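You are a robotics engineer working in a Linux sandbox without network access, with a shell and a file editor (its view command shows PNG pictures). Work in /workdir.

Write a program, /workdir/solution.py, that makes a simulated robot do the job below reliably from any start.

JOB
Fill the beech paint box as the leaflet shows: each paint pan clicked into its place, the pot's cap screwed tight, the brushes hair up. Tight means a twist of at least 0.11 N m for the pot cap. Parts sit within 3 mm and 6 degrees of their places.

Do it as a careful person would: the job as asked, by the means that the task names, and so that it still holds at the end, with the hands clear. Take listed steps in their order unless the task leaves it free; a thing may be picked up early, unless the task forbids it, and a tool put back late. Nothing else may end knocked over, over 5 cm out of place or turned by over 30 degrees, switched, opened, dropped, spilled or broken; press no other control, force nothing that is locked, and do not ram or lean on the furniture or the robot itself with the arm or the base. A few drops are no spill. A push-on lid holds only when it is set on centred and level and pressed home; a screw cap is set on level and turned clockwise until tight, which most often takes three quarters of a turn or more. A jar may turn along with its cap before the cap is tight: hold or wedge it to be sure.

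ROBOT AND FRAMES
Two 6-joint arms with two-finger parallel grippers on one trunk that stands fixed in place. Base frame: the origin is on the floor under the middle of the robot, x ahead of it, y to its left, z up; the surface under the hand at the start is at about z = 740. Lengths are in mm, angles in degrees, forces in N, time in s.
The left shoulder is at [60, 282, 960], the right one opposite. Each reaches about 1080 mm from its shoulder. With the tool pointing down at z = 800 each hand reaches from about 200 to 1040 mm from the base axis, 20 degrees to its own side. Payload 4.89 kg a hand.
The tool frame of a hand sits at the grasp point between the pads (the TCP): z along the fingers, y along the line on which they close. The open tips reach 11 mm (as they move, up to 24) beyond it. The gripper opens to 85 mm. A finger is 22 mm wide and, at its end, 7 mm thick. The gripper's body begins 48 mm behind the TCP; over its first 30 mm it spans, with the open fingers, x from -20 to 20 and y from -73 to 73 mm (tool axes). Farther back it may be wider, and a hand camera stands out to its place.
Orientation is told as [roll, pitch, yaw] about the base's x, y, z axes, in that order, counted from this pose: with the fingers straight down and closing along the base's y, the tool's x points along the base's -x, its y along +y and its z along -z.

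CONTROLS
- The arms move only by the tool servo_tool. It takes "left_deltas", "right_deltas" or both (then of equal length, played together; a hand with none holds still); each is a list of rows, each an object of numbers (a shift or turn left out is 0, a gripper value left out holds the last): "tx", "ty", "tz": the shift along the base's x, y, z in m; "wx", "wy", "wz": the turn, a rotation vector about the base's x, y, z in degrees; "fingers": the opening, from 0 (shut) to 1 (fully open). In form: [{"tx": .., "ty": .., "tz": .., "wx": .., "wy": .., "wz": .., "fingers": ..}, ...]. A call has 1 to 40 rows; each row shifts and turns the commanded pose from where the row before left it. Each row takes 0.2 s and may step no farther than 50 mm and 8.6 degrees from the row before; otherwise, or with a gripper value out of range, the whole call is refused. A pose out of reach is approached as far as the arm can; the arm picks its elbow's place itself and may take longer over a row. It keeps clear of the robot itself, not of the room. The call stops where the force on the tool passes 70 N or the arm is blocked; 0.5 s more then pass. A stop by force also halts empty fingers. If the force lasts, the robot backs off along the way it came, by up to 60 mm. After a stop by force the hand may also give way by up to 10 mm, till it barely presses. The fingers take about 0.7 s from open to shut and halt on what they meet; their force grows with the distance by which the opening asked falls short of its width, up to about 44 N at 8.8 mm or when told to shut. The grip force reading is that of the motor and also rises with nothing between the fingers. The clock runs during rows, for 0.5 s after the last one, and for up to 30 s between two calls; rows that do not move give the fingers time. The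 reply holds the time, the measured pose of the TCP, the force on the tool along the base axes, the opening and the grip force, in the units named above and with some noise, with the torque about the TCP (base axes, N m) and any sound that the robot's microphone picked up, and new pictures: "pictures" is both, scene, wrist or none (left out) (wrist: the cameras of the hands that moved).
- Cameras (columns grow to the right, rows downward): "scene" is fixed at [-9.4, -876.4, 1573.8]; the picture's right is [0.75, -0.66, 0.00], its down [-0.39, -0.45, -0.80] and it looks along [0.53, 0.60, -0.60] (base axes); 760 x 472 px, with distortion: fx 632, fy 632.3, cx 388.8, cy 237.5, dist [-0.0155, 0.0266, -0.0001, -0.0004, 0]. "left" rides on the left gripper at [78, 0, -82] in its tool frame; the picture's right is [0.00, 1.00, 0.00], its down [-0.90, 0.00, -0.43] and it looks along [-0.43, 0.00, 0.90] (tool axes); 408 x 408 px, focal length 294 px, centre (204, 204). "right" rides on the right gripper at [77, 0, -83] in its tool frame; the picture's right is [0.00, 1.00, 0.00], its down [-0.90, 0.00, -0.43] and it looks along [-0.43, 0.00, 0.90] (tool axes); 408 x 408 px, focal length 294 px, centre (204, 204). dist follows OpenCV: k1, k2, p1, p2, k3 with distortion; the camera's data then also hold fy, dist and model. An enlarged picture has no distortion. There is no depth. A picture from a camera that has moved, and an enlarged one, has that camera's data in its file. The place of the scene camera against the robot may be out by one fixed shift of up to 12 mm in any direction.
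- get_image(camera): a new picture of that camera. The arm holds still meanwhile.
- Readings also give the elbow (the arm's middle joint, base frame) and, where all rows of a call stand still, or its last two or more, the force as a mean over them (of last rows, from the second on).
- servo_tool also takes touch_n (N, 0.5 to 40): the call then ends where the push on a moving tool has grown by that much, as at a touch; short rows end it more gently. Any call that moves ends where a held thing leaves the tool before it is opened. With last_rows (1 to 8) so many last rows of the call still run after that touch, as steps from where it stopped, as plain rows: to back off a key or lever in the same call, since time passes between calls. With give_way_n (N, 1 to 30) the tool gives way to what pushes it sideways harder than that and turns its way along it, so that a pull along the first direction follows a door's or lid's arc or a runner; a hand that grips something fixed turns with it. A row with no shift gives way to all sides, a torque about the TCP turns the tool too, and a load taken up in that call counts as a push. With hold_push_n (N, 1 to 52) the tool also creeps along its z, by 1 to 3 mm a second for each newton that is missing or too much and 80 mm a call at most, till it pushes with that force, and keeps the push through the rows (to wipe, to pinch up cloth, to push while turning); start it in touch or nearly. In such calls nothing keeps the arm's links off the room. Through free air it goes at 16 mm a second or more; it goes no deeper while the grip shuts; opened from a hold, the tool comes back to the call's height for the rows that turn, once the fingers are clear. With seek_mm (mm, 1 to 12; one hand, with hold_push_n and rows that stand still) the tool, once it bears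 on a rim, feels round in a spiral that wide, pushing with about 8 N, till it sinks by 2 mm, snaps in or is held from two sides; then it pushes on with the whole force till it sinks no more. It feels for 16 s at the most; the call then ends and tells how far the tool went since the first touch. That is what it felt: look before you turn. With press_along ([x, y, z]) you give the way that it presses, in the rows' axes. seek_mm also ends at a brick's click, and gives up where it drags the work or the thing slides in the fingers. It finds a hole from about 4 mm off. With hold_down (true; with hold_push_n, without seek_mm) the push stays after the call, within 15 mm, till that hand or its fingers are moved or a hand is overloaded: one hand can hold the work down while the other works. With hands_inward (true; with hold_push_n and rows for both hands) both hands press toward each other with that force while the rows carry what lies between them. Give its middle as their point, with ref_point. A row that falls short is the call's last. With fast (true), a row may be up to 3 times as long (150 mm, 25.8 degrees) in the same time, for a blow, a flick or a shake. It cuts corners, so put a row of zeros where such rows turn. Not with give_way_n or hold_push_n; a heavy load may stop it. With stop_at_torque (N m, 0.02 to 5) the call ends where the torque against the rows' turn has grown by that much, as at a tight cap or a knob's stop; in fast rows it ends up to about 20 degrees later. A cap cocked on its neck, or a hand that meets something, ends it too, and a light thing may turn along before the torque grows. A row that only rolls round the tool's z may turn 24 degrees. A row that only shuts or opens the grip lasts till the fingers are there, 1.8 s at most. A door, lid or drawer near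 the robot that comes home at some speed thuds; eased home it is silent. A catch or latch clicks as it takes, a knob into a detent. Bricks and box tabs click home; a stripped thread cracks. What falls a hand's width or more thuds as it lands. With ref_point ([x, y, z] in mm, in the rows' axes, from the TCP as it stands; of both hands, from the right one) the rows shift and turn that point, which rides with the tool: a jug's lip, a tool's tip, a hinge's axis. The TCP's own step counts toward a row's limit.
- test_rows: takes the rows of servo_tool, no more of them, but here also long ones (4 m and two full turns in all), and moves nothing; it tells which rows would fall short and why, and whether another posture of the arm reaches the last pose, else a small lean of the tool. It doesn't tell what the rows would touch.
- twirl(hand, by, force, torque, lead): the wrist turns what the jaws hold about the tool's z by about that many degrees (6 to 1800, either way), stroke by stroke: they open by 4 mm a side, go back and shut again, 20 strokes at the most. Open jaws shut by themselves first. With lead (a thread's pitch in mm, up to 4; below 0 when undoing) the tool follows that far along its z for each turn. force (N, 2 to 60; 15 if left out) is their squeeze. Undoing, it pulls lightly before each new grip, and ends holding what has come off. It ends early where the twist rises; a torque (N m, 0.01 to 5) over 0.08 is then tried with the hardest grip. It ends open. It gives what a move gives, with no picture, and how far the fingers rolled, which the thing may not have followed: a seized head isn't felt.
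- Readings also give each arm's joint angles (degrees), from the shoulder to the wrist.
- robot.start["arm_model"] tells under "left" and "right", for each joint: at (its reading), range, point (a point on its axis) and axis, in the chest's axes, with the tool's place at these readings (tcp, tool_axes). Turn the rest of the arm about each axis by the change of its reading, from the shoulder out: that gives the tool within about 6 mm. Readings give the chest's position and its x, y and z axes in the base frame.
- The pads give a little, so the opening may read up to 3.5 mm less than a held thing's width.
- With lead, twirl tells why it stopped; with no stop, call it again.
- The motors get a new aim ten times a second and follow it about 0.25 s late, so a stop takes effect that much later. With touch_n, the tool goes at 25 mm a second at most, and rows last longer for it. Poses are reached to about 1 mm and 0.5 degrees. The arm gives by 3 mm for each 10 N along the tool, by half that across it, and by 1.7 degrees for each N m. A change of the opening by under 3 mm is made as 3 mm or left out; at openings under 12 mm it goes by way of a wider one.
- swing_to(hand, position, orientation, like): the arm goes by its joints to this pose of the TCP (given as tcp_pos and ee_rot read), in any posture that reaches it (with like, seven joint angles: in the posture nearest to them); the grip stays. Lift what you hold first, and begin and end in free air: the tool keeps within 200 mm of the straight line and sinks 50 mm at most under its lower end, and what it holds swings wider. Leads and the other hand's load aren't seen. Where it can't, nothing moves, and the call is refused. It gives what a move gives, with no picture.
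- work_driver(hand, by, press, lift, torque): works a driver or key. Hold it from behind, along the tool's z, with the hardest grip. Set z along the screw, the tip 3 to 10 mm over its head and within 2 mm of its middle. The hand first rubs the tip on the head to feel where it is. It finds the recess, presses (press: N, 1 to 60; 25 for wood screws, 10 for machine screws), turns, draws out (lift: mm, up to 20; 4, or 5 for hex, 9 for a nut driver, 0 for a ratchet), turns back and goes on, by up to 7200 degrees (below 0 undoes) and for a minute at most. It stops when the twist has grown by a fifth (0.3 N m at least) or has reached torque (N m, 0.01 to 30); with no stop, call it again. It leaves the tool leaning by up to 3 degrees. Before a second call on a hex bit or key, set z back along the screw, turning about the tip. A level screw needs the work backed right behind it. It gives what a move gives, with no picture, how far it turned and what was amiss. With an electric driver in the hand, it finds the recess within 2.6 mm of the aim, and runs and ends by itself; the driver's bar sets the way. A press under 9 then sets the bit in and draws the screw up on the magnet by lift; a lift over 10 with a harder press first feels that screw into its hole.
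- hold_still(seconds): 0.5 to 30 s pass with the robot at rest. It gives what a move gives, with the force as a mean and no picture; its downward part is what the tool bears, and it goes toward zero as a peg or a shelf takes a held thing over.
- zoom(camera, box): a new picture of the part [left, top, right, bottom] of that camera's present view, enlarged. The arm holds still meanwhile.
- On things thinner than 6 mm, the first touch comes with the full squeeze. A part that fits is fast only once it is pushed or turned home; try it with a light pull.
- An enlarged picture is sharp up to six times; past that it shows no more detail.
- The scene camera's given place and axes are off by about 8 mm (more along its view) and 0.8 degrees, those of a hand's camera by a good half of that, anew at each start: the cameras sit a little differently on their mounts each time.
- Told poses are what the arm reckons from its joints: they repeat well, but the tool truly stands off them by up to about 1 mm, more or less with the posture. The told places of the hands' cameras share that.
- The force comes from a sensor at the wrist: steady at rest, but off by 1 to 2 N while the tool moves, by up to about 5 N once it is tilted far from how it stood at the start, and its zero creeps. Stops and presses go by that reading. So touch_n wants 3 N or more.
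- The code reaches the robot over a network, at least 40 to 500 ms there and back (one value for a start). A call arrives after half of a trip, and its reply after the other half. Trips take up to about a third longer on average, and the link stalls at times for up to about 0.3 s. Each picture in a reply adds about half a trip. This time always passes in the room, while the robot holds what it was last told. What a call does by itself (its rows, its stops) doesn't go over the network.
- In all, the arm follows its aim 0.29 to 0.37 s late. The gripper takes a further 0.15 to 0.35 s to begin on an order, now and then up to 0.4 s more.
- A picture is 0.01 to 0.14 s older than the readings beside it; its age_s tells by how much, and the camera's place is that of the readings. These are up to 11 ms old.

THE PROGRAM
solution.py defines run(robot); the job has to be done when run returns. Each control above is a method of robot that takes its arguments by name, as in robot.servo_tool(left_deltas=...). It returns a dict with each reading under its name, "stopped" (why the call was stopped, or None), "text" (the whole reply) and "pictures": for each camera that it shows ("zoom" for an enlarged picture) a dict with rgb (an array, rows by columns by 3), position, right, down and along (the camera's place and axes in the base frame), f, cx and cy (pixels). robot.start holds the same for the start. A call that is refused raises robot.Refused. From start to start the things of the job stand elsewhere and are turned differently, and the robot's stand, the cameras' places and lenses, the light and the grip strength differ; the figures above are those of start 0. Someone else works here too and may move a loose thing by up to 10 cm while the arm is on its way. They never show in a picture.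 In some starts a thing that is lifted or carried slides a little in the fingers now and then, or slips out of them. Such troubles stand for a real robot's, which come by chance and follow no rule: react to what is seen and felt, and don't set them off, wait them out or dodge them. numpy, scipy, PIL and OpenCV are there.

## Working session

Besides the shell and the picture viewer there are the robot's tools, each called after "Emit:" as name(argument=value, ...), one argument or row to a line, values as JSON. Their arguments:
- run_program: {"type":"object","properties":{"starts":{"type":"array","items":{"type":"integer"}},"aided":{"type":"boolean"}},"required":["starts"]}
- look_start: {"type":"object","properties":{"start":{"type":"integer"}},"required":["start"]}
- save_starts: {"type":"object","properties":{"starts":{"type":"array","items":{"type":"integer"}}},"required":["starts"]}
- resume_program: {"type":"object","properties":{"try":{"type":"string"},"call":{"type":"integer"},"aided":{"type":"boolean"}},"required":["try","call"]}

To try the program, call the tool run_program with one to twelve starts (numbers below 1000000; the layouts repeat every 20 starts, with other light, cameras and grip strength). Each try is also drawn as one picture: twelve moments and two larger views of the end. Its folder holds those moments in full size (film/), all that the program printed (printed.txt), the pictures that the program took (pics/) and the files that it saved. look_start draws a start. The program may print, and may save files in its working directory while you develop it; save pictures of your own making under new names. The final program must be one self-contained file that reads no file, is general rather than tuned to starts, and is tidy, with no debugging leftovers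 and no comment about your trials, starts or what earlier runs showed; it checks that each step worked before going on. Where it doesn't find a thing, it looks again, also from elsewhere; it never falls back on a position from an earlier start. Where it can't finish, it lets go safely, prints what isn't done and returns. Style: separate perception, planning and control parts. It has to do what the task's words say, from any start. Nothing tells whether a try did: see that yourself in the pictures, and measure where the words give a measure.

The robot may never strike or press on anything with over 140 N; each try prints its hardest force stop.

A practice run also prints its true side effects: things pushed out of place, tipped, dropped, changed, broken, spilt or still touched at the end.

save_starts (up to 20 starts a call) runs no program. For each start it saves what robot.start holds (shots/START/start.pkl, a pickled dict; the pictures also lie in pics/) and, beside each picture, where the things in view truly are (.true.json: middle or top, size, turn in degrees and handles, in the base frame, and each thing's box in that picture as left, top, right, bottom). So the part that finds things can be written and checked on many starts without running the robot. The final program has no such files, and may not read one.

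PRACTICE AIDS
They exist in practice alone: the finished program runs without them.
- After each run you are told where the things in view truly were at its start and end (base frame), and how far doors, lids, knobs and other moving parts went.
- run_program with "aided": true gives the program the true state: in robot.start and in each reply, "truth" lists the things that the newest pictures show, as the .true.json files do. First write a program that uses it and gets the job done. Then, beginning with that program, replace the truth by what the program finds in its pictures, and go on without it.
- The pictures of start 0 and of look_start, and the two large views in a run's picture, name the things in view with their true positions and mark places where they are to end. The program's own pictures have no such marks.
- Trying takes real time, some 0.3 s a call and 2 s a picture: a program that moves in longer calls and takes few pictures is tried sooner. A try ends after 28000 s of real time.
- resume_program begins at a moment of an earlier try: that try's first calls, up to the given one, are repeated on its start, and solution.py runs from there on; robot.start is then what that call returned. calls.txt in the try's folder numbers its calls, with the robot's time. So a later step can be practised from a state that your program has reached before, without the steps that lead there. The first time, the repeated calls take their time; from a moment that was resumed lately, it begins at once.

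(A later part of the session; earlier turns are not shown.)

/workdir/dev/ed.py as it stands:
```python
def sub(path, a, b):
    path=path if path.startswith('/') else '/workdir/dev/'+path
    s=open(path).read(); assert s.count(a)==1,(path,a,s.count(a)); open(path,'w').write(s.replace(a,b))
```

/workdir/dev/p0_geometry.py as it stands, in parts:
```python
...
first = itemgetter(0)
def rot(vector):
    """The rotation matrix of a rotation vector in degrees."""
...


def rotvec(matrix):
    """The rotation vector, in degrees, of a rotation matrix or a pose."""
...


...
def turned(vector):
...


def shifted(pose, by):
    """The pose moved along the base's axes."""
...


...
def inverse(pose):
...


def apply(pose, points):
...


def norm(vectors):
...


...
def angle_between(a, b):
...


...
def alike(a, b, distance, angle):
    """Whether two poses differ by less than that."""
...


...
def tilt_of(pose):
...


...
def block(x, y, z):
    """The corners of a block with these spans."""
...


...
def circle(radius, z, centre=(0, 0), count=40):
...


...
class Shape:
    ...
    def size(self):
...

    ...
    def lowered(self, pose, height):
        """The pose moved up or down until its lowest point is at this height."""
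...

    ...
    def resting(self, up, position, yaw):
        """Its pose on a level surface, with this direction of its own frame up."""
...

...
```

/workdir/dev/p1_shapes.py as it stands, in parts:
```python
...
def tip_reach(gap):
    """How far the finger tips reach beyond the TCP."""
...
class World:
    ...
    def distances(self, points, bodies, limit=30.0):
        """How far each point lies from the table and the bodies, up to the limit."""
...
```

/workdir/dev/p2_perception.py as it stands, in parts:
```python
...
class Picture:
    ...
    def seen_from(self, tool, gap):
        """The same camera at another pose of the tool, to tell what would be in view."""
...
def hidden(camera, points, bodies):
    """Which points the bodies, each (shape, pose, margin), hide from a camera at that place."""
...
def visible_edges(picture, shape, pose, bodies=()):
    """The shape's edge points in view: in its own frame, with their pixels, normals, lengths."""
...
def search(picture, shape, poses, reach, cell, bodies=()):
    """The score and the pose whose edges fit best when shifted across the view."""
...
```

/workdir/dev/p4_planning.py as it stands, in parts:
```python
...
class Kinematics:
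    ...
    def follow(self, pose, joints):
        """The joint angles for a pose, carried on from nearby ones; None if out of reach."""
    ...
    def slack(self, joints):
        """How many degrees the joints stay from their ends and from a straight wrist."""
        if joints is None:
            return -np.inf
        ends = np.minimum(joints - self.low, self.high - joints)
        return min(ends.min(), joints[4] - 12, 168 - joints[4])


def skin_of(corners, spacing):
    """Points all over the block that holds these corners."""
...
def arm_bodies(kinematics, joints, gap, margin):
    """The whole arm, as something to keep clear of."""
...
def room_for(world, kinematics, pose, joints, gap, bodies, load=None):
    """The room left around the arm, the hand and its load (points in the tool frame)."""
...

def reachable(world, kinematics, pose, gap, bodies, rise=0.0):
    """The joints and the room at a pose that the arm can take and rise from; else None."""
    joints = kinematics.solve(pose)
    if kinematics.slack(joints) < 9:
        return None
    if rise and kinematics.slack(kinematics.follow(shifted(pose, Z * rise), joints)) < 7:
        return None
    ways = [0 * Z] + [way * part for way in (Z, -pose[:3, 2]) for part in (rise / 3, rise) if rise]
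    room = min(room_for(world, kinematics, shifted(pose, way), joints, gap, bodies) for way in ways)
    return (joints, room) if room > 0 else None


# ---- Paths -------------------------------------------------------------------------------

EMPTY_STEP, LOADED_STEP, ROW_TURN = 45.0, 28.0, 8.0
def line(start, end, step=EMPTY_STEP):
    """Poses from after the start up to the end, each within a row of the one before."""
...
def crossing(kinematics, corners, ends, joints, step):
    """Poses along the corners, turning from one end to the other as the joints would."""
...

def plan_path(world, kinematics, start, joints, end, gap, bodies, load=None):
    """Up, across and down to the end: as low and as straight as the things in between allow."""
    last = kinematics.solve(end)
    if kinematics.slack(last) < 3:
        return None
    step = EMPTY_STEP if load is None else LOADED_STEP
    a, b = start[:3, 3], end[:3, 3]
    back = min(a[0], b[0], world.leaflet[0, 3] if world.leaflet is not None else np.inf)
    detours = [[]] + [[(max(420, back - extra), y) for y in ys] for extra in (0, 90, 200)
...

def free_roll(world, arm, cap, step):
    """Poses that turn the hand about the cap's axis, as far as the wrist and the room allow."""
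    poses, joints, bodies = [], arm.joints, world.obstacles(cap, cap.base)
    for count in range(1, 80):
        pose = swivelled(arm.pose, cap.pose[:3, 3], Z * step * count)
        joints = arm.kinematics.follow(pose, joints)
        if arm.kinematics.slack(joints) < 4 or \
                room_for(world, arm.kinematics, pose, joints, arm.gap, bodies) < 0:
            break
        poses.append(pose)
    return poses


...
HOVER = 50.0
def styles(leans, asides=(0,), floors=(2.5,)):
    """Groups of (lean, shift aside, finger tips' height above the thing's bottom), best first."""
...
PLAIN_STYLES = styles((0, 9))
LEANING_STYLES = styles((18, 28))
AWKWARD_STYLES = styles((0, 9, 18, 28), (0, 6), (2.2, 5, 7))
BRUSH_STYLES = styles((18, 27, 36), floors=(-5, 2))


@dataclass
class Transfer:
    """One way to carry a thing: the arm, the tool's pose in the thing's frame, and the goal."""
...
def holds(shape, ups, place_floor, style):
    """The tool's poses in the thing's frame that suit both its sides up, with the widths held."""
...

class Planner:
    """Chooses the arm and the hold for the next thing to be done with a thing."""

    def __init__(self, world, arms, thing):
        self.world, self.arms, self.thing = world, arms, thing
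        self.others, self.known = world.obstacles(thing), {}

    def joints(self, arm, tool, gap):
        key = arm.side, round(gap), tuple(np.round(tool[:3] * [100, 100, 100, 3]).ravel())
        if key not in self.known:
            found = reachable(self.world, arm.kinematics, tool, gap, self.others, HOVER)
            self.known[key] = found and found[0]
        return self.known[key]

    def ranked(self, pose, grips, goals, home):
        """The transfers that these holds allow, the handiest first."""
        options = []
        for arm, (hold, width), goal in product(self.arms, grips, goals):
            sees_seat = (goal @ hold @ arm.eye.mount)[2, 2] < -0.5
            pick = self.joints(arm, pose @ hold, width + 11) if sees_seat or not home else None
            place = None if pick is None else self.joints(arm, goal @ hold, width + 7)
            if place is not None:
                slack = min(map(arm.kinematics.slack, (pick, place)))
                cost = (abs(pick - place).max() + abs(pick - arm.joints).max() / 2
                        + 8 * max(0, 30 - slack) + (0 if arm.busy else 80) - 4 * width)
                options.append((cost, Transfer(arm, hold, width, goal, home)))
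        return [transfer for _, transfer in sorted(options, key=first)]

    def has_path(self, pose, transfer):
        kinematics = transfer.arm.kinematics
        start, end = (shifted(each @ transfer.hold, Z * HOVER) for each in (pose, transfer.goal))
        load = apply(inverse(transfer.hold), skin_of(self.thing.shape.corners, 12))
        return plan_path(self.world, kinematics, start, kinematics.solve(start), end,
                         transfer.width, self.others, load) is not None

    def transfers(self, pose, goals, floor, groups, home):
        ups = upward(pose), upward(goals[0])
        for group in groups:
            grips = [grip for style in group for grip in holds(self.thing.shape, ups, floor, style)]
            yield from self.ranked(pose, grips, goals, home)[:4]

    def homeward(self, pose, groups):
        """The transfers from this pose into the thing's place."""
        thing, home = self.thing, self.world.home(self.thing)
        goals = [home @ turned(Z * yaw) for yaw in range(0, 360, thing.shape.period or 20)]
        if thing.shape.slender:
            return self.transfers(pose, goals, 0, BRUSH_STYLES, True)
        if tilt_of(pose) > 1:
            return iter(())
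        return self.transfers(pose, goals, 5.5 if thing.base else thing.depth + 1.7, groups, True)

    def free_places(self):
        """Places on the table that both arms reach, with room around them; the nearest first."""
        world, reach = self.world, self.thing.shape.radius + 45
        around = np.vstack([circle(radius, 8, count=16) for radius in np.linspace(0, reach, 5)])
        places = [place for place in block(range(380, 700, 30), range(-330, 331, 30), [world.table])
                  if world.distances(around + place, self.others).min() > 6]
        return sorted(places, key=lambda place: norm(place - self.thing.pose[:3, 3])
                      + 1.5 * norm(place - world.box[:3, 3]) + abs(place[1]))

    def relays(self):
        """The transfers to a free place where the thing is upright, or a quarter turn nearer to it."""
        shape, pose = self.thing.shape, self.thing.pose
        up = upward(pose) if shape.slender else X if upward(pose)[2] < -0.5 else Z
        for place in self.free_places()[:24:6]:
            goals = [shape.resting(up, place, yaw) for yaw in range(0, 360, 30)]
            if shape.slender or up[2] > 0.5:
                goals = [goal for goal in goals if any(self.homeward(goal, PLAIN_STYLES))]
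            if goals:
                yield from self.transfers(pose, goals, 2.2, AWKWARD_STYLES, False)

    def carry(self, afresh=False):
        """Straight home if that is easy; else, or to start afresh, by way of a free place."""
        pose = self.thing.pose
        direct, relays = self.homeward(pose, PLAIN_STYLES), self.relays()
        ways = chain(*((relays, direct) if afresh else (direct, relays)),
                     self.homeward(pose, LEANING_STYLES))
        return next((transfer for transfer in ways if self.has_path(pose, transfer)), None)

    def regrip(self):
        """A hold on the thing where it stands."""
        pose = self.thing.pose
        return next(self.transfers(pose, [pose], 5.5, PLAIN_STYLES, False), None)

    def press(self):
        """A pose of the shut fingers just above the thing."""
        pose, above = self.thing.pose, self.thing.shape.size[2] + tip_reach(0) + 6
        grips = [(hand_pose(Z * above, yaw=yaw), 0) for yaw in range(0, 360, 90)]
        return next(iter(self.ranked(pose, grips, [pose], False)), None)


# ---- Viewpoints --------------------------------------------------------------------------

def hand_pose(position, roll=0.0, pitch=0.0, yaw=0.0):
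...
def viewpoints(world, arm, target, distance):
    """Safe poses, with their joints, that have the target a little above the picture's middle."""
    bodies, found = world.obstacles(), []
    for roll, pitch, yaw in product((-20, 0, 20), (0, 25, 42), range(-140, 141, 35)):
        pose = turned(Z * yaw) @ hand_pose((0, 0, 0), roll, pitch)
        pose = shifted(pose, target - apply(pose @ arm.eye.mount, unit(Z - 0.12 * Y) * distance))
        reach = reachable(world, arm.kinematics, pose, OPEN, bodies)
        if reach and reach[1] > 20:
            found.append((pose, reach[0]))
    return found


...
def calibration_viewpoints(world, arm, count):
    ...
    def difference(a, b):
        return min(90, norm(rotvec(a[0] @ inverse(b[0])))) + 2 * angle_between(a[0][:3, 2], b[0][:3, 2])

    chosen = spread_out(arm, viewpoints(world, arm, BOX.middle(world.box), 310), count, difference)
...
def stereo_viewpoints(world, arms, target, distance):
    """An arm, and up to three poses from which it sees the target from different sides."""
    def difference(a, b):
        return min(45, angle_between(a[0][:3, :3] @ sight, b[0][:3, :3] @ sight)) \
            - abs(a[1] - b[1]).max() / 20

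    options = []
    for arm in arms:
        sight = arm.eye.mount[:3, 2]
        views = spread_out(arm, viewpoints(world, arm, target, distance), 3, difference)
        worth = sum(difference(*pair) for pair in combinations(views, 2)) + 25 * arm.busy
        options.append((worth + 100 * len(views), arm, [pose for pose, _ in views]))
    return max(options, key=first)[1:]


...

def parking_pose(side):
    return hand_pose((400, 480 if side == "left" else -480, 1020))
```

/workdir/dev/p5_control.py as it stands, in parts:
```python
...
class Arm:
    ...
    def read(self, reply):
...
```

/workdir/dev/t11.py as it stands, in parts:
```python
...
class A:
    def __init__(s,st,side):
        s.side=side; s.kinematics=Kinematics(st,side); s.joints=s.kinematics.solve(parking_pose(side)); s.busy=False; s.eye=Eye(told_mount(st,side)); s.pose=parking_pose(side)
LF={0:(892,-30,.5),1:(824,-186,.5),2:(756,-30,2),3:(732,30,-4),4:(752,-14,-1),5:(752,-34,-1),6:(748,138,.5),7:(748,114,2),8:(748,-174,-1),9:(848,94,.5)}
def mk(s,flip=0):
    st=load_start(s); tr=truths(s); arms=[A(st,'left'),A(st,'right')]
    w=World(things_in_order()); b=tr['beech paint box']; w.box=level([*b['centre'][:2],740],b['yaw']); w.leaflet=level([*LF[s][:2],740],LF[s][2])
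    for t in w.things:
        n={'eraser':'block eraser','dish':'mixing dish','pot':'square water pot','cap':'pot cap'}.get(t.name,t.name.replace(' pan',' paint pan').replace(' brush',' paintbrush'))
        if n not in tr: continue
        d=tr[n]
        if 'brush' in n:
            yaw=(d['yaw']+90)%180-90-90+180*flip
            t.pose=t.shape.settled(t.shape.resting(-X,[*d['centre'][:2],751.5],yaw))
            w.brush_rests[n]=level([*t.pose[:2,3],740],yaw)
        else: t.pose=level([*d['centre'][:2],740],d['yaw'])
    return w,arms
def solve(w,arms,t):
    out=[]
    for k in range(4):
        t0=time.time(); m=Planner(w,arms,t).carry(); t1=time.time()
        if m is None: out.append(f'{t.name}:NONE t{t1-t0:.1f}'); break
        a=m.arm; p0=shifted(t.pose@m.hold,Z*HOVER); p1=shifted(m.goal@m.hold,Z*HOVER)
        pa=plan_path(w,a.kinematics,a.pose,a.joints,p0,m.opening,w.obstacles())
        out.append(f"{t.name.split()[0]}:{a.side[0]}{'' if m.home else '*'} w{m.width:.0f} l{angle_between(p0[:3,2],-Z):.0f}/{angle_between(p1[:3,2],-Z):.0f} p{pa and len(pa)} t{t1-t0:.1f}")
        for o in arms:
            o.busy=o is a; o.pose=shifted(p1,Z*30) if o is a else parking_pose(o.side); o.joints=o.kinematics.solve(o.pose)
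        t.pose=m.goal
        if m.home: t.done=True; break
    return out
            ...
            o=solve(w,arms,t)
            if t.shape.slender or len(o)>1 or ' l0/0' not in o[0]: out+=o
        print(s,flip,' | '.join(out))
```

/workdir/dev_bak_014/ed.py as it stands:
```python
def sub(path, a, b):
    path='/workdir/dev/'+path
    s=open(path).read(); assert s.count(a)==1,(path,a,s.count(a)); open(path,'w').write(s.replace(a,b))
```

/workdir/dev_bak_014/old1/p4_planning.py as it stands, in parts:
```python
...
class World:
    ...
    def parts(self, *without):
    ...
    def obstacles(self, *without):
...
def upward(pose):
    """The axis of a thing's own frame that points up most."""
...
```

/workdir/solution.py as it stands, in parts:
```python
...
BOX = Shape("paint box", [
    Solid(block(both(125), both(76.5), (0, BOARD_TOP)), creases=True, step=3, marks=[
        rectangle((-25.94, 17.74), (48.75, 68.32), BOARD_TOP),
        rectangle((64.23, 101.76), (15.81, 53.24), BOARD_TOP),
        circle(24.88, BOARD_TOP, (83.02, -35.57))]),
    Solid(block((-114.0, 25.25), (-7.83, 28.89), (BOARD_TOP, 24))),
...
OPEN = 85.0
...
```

```bash
cd /workdir && cat > /tmp/e2.py <<'E'
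import sys; sys.path.insert(0,'/workdir/dev')
from ed import sub
f='/workdir/dev/p4_planning.py'
sub(f,'''        """How many degrees the joints stay from their ends and from a straight wrist."""''','''        """How many degrees the joints stay from their ends, and from a straight elbow or wrist."""''')
sub(f,'''min(ends.min(), joints[4] - 12, 168 - joints[4])''','''min(ends.min(), joints[2] - 12, joints[4] - 12, 168 - joints[4])''')
s=open(f).read()
i=s.index('def reachable('); j=s.index('# ---- Paths')
s=s[:i]+'''def reachable(world, arm, pose, gap, bodies, rise=0.0):
    """The joints and the room at a pose that the arm can take, and rise or back off from."""
    kinematics, joints = arm.kinematics, arm.kinematics.solve(pose)
    if kinematics.slack(joints) < 9 or any(alike(pose, other, 65, 12) for other in arm.barred):
        return None
    aways = [shifted(pose, way * part) for way in (Z, -pose[:3, 2])
             for part in (rise / 3, rise) if rise]
    if any(kinematics.slack(kinematics.follow(away, joints)) < 7 for away in aways[1::2]):
        return None
    room = min(room_for(world, kinematics, each, joints, gap, bodies + arm.neighbour)
               for each in (pose, *aways))
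    return (joints, room) if room > 0 else None


def outreach(arm, point):
    """How far the point lies over on the other arm's side."""
    return max(0.0, -point[1] if arm.side == "left" else point[1])


'''+s[j:]
i=s.index('def plan_path('); j=s.index('def free_roll(')
s=s[:i]+'''def routes(world, kinematics, ends, joints, step):
    """Paths up, across and down to the end; the lowest and straightest come first."""
    a, b = (pose[:3, 3] for pose in ends)
    back = min(a[0], b[0], world.leaflet[0, 3] if world.leaflet is not None else np.inf)
    detours = [[]] + [[(max(420, back - extra), y) for y in ys] for extra in (0, 90, 200)
                      for ys in ([(a[1] + b[1]) / 2], [a[1], b[1]])]
    choices = product((0, 30, 70, 130, 200), enumerate(detours))
    for lift, (_, detour) in sorted(choices, key=lambda choice: choice[0] + 35 * choice[1][0]):
        height = min(a[2], b[2]) + lift
        tops = [shifted(pose, Z * max(0, height - pose[2, 3])) for pose in ends]
        corners = np.array([tops[0][:3, 3], *[(x, y, height) for x, y in detour], tops[1][:3, 3]])
        path = crossing(kinematics, corners, ends, joints, step)
        if height > a[2] + 1:
            path = line(ends[0], tops[0], step) + [tops[0]] + path
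        if height > b[2] + 1:
            path = path + [tops[1]] + line(tops[1], ends[1], step)
        yield path


def plan_path(world, kinematics, start, joints, end, gap, bodies, load=None):
    """The first route that keeps clear of everything; from a tight start it has to lead away."""
    def room(pose, angles):
        return room_for(world, kinematics, pose, angles, gap, bodies, load)

    def is_clear(path):
        angles = joints
        for before, pose in zip([start, *path], path):
            angles = kinematics.follow(pose, angles)
            if kinematics.slack(angles) < min(3, kinematics.slack(joints) - 10):
                return False
            for each in line(before, pose, 23):
                if room(each, angles) < min(needed, at_first + norm((each - start)[:3, 3]) / 5):
                    return False
        return True

    last = kinematics.solve(end)
    if kinematics.slack(last) < 3:
        return None
    at_first = room(start, joints) - 2
    needed = np.clip(min(at_first, room(end, last) - 2), -1, 10)
    step = EMPTY_STEP if load is None else LOADED_STEP
    return next(filter(is_clear, routes(world, kinematics, (start, end), (joints, last), step)),
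                None)


'''+s[j:]
i=s.index('class Planner:'); j=s.index('# ---- Viewpoints')
s=s[:i]+'''class Planner:
    """Chooses the arm and the hold for the next thing to be done with a thing."""

    def __init__(self, world, arms, thing):
        self.world, self.arms, self.thing = world, arms, thing
        self.others, self.known = world.obstacles(thing), {}

    def once(self, question, arm, tool, gap):
        """The answer to a question about a pose of the hand; it is worked out only once."""
        key = question, arm, round(gap), *np.round(tool[:3] * [100, 100, 100, 3]).ravel()
        if key not in self.known:
            self.known[key] = question(arm, tool, gap)
        return self.known[key]

    def joints(self, arm, tool, gap):
        found = reachable(self.world, arm, tool, gap, self.others, HOVER)
        return found and found[0]

    def box_in_view(self, arm, tool, gap):
        """The length of the box's edges that the camera sees from a little above this pose."""
        view = arm.wide.seen_from(shifted(tool, Z * (self.thing.depth + 15)), gap)
        bodies = [view.hand, *self.world.parts(self.thing)]
        return visible_edges(view, BOX, self.world.box, bodies)[3].sum()

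    def ranked(self, pose, grips, goals, home):
        """The transfers that these holds allow, the handiest and best seen first."""
        options, screens = [], self.world.screens(self.thing)
        for arm, (hold, width), goal in product(self.arms, grips, goals):
            if home and (goal @ hold @ arm.eye.mount)[2, 2] > -0.5:
                continue
            pick = self.once(self.joints, arm, pose @ hold, width + 11)
            place = None if pick is None else self.once(self.joints, arm, goal @ hold, width + 7)
            if place is None:
                continue
            view = self.once(self.box_in_view, arm, goal @ hold, width) if home else np.inf
            unseen = hidden((pose @ hold @ arm.eye.mount)[:3, 3],
                            apply(pose, self.thing.shape.face), screens).mean()
            slack = min(map(arm.kinematics.slack, (pick, place)))
            cost = (abs(pick - place).max() + abs(pick - arm.joints).max() / 2
                    + 8 * max(0, 30 - slack) + outreach(arm, pose[:3, 3]) / 2 - 80 * arm.busy
                    + max(0, 350 - view) + 400 * unseen - 4 * width)
            options.append((cost, Transfer(arm, hold, width, goal, home)))
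        return [transfer for _, transfer in sorted(options, key=first)]

    def has_path(self, pose, transfer):
        arm = transfer.arm
        start, end = (shifted(each @ transfer.hold, Z * HOVER) for each in (pose, transfer.goal))
        load = apply(inverse(transfer.hold), skin_of(self.thing.shape.corners, 12))
        return plan_path(self.world, arm.kinematics, start, arm.kinematics.solve(start), end,
                         transfer.width, self.others + arm.neighbour, load) is not None

    def transfers(self, pose, goals, floor, groups, home):
        """The best few for each group of styles; a standing brush is taken from any side."""
        shape, ups = self.thing.shape, [upward(pose)]
        if shape.slender and ups[0][2]:
            ups = [rot(Z * yaw) @ X for yaw in range(0, 360, 20)]
        for group in groups:
            grips = [grip for up, style in product(ups, group)
                     for grip in holds(shape, (up, upward(goals[0])), floor, style)]
            yield from self.ranked(pose, grips, goals, home)[:4]

    def homeward(self, pose, groups):
        """The transfers from this pose into the thing's place."""
        thing, home = self.thing, self.world.home(self.thing)
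        goals = [home @ turned(Z * yaw) for yaw in range(0, 360, thing.shape.period or 20)]
        if thing.shape.slender:
            return self.transfers(pose, goals, 0, BRUSH_STYLES, True)
        if tilt_of(pose) > 1:
            return iter(())
        return self.transfers(pose, goals, 5.5 if thing.base else thing.depth + 1.7, groups, True)

    def free_places(self, xs, ys, bodies):
        """Those of these places on the table that have room around them."""
        reach = self.thing.shape.radius + 45
        around = np.vstack([circle(radius, 8, count=16) for radius in np.linspace(0, reach, 5)])
        return [place for place in block(xs, ys, [self.world.table])
                if self.world.distances(around + place, bodies).min() > 6]

    def relays(self):
        """The transfers to a place that both arms reach, a quarter turn nearer to upright."""
        shape, pose = self.thing.shape, self.thing.pose
        up = X if shape.slender or upward(pose)[2] < -0.5 else Z
        places = self.free_places(range(380, 700, 30), range(-330, 331, 30), self.others)
        places.sort(key=lambda place: norm(place - pose[:3, 3]) + abs(place[1])
                    + 1.5 * norm(place - self.world.box[:3, 3]))
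        for place in places[:24:6]:
            goals = [shape.resting(up, place, yaw) for yaw in range(0, 360, 30)]
            if shape.slender or up[2] > 0.5:
                goals = [goal for goal in goals if any(self.homeward(goal, PLAIN_STYLES))]
            if goals:
                groups = LYING_BRUSH_STYLES if shape.slender else AWKWARD_STYLES
                yield from self.transfers(pose, goals, 2.2, groups, False)

    def carry(self, afresh=False):
        """Straight home if that is easy; else, or to start afresh, by way of a free place."""
        pose = self.thing.pose
        direct, relays = self.homeward(pose, PLAIN_STYLES), self.relays()
        ways = chain(*((relays, direct) if afresh else (direct, relays)),
                     self.homeward(pose, LEANING_STYLES))
        return next((transfer for transfer in ways if self.has_path(pose, transfer)), None)

    def put_back(self, arm, box_doubt):
        """Where the held thing came from or, if the box may be there, the nearest free place."""
        world, shape, source = self.world, self.thing.shape, arm.source
        bodies, middle = self.others + [(BOX, world.box, box_doubt)], shape.middle(source)
        if box_doubt and world.distances(middle[None] + 30 * Z, bodies[-1:]) < 30:
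            places = self.free_places(range(380, 800, 30), range(-480, 481, 30), bodies)
            for place in sorted(places, key=lambda place: norm(place - middle)):
                pose = shape.lowered(shifted(source, place - middle), world.table)
                if reachable(world, arm, shifted(pose @ inverse(arm.held), 5 * Z), OPEN,
                             bodies, HOVER):
                    return pose
        return source

    def regrip(self):
        """A hold on the thing where it stands."""
        pose = self.thing.pose
        return next(self.transfers(pose, [pose], 5.5, PLAIN_STYLES, False), None)

    def press(self):
        """A pose of the shut fingers just above the thing."""
        pose, above = self.thing.pose, self.thing.shape.size[2] + tip_reach(0) + 6
        grips = [(hand_pose(Z * above, yaw=yaw), 0) for yaw in range(0, 360, 90)]
        return next(iter(self.ranked(pose, grips, [pose], False)), None)


'''+s[j:]
open(f,'w').write(s)
sub(f,'''BRUSH_STYLES = styles((18, 27, 36), floors=(-5, 2))
''','''BRUSH_STYLES = styles((18, 27, 36), floors=(-5, 2))
LYING_BRUSH_STYLES = styles((0, 18, 36), floors=(2,))
''')
sub(f,'''reach = reachable(world, arm.kinematics, pose, OPEN, bodies)''','''reach = reachable(world, arm, pose, OPEN, bodies)''')
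sub(f,'''        return min(90, norm(rotvec(a[0] @ inverse(b[0])))) + 2 * angle_between(a[0][:3, 2], b[0][:3, 2])
''','''        return min(90, norm(rotvec(a[0] @ inverse(b[0])))) \\
            + 2 * angle_between(a[0][:3, 2], b[0][:3, 2])
''')
sub(f,'''        worth = sum(difference(*pair) for pair in combinations(views, 2)) + 25 * arm.busy
''','''        worth = sum(difference(*pair) for pair in combinations(views, 2)) \\
            + 25 * arm.busy - outreach(arm, target) / 6
''')
sub(f,'''def parking_pose(side):
    return hand_pose((400, 480 if side == "left" else -480, 1020))
''','''def parking_pose(side):
    return hand_pose((400, 480 if side == "left" else -480, 1020))


def parked_bodies(arm):
    return arm_bodies(arm.kinematics, arm.kinematics.solve(parking_pose(arm.side)), OPEN, 40.0)
''')
E
python3 /tmp/e2.py && python3 - <<'E'
import re
s=open('/workdir/dev/t11.py').read()
s=s.replace("s.pose=parking_pose(side)\n","s.pose=parking_pose(side); s.barred=[]; s.wide=Picture(st['pictures'][side],s.eye,85)\n")
s=s.replace("arms=[A(st,'left'),A(st,'right')]\n","arms=[A(st,'left'),A(st,'right')]\n    for a,b in (arms,arms[::-1]): a.neighbour=parked_bodies(b); a.eye.doubt=1.5\n")
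s=s.replace("p{pa and len(pa)} t","v{Planner(w,arms,t).box_in_view(a,m.goal@m.hold,m.width):.0f} p{pa and len(pa)} t")
s=s.replace("' l0/0' not in o[0]","' l0/0' not in o[0] or re.search(r' v[12]?\\d\\d ',o[0])")
open('/workdir/dev/t11.py','w').write(s)
E
(python3 dev/t11.py "range(0,5)" > /tmp/a.txt 2>&1 &  python3 dev/t11.py "range(5,10)" > /tmp/b.txt 2>&1; wait); cat /tmp/a.txt /tmp/b.txt
```

```text
0 0 red:l* w19 l0/0 v86 p12 t0.9 | red:l w30 l0/0 v958 p12 t0.2 | red:r w9 l27/63 v486 p23 t0.3 | green:r w9 l27/63 v665 p20 t0.5
0 1 red:r w9 l27/63 v486 p12 t0.4 | green:r w9 l27/63 v274 p14 t0.5
1 0 pink:l* w19 l9/9 v188 p9 t0.9 | pink:l w30 l0/0 v833 p12 t0.2 | red:r w9 l27/63 v323 p5 t0.3 | green:r w9 l27/63 v446 p20 t0.2
1 1 red:r w9 l27/63 v270 p10 t0.6 | green:r w9 l27/63 v446 p12 t0.3
2 0 brown:l w30 l9/9 v967 p17 t0.4 | red:r w9 l27/63 v551 p11 t0.3 | green:r w9 l27/63 v774 p26 t0.3
2 1 red:r w9 l27/63 v551 p12 t0.4 | green:r w9 l27/63 v774 p12 t0.5
3 0 red:r w9 l27/63 v201 p4 t2.6 | green:r w9 l27/63 v194 p22 t0.2
3 1 red:l w9 l27/63 v1010 p16 t0.5 | green:l w9 l18/72 v82 p28 t0.5
4 0 beige:l* w19 l0/0 v168 p10 t0.9 | beige:l w30 l0/0 v762 p12 t0.2 | brown:l w30 l9/9 v749 p14 t0.3 | red:r w9 l27/63 v426 p14 t0.3 | green:r w9 l27/63 v447 p22 t0.3
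4 1 red:r w9 l27/63 v426 p13 t0.5 | green:r w9 l27/63 v447 p25 t0.5
5 0 beige:l* w19 l18/18 v208 p15 t1.3 | beige:l w30 l0/0 v762 p12 t0.3 | red:r w9 l27/63 v313 p12 t0.4 | green:r w9 l27/63 v609 p21 t0.4
5 1 red:r w9 l27/63 v432 p10 t0.6 | green:r w9 l27/63 v457 p20 t0.6
6 0 red:r w9 l27/63 v1243 p20 t0.4 | green:r w9 l27/63 v274 p24 t0.5
6 1 red:r w9 l27/63 v1243 p16 t0.5 | green:r w9 l27/63 v641 p22 t0.5
7 0 red:r w9 l27/63 v288 p14 t0.4 | green:r w9 l27/63 v290 p17 t0.5
7 1 red:l w9 l27/63 v409 p16 t0.4 | green:l w9 l27/63 v434 p27 t0.5
8 0 red:r w9 l27/63 v708 p4 t0.3 | green:r w9 l27/63 v674 p21 t0.3
8 1 red:r w9 l27/63 v552 p12 t0.5 | green:r w9 l27/63 v674 p21 t0.4
9 0 red:r w9 l27/63 v623 p12 t0.3 | green:r w9 l27/63 v189 p24 t0.3
9 1 red:l w9 l27/63 v409 p16 t0.5 | green:l w9 l27/63 v603 p25 t0.5
```

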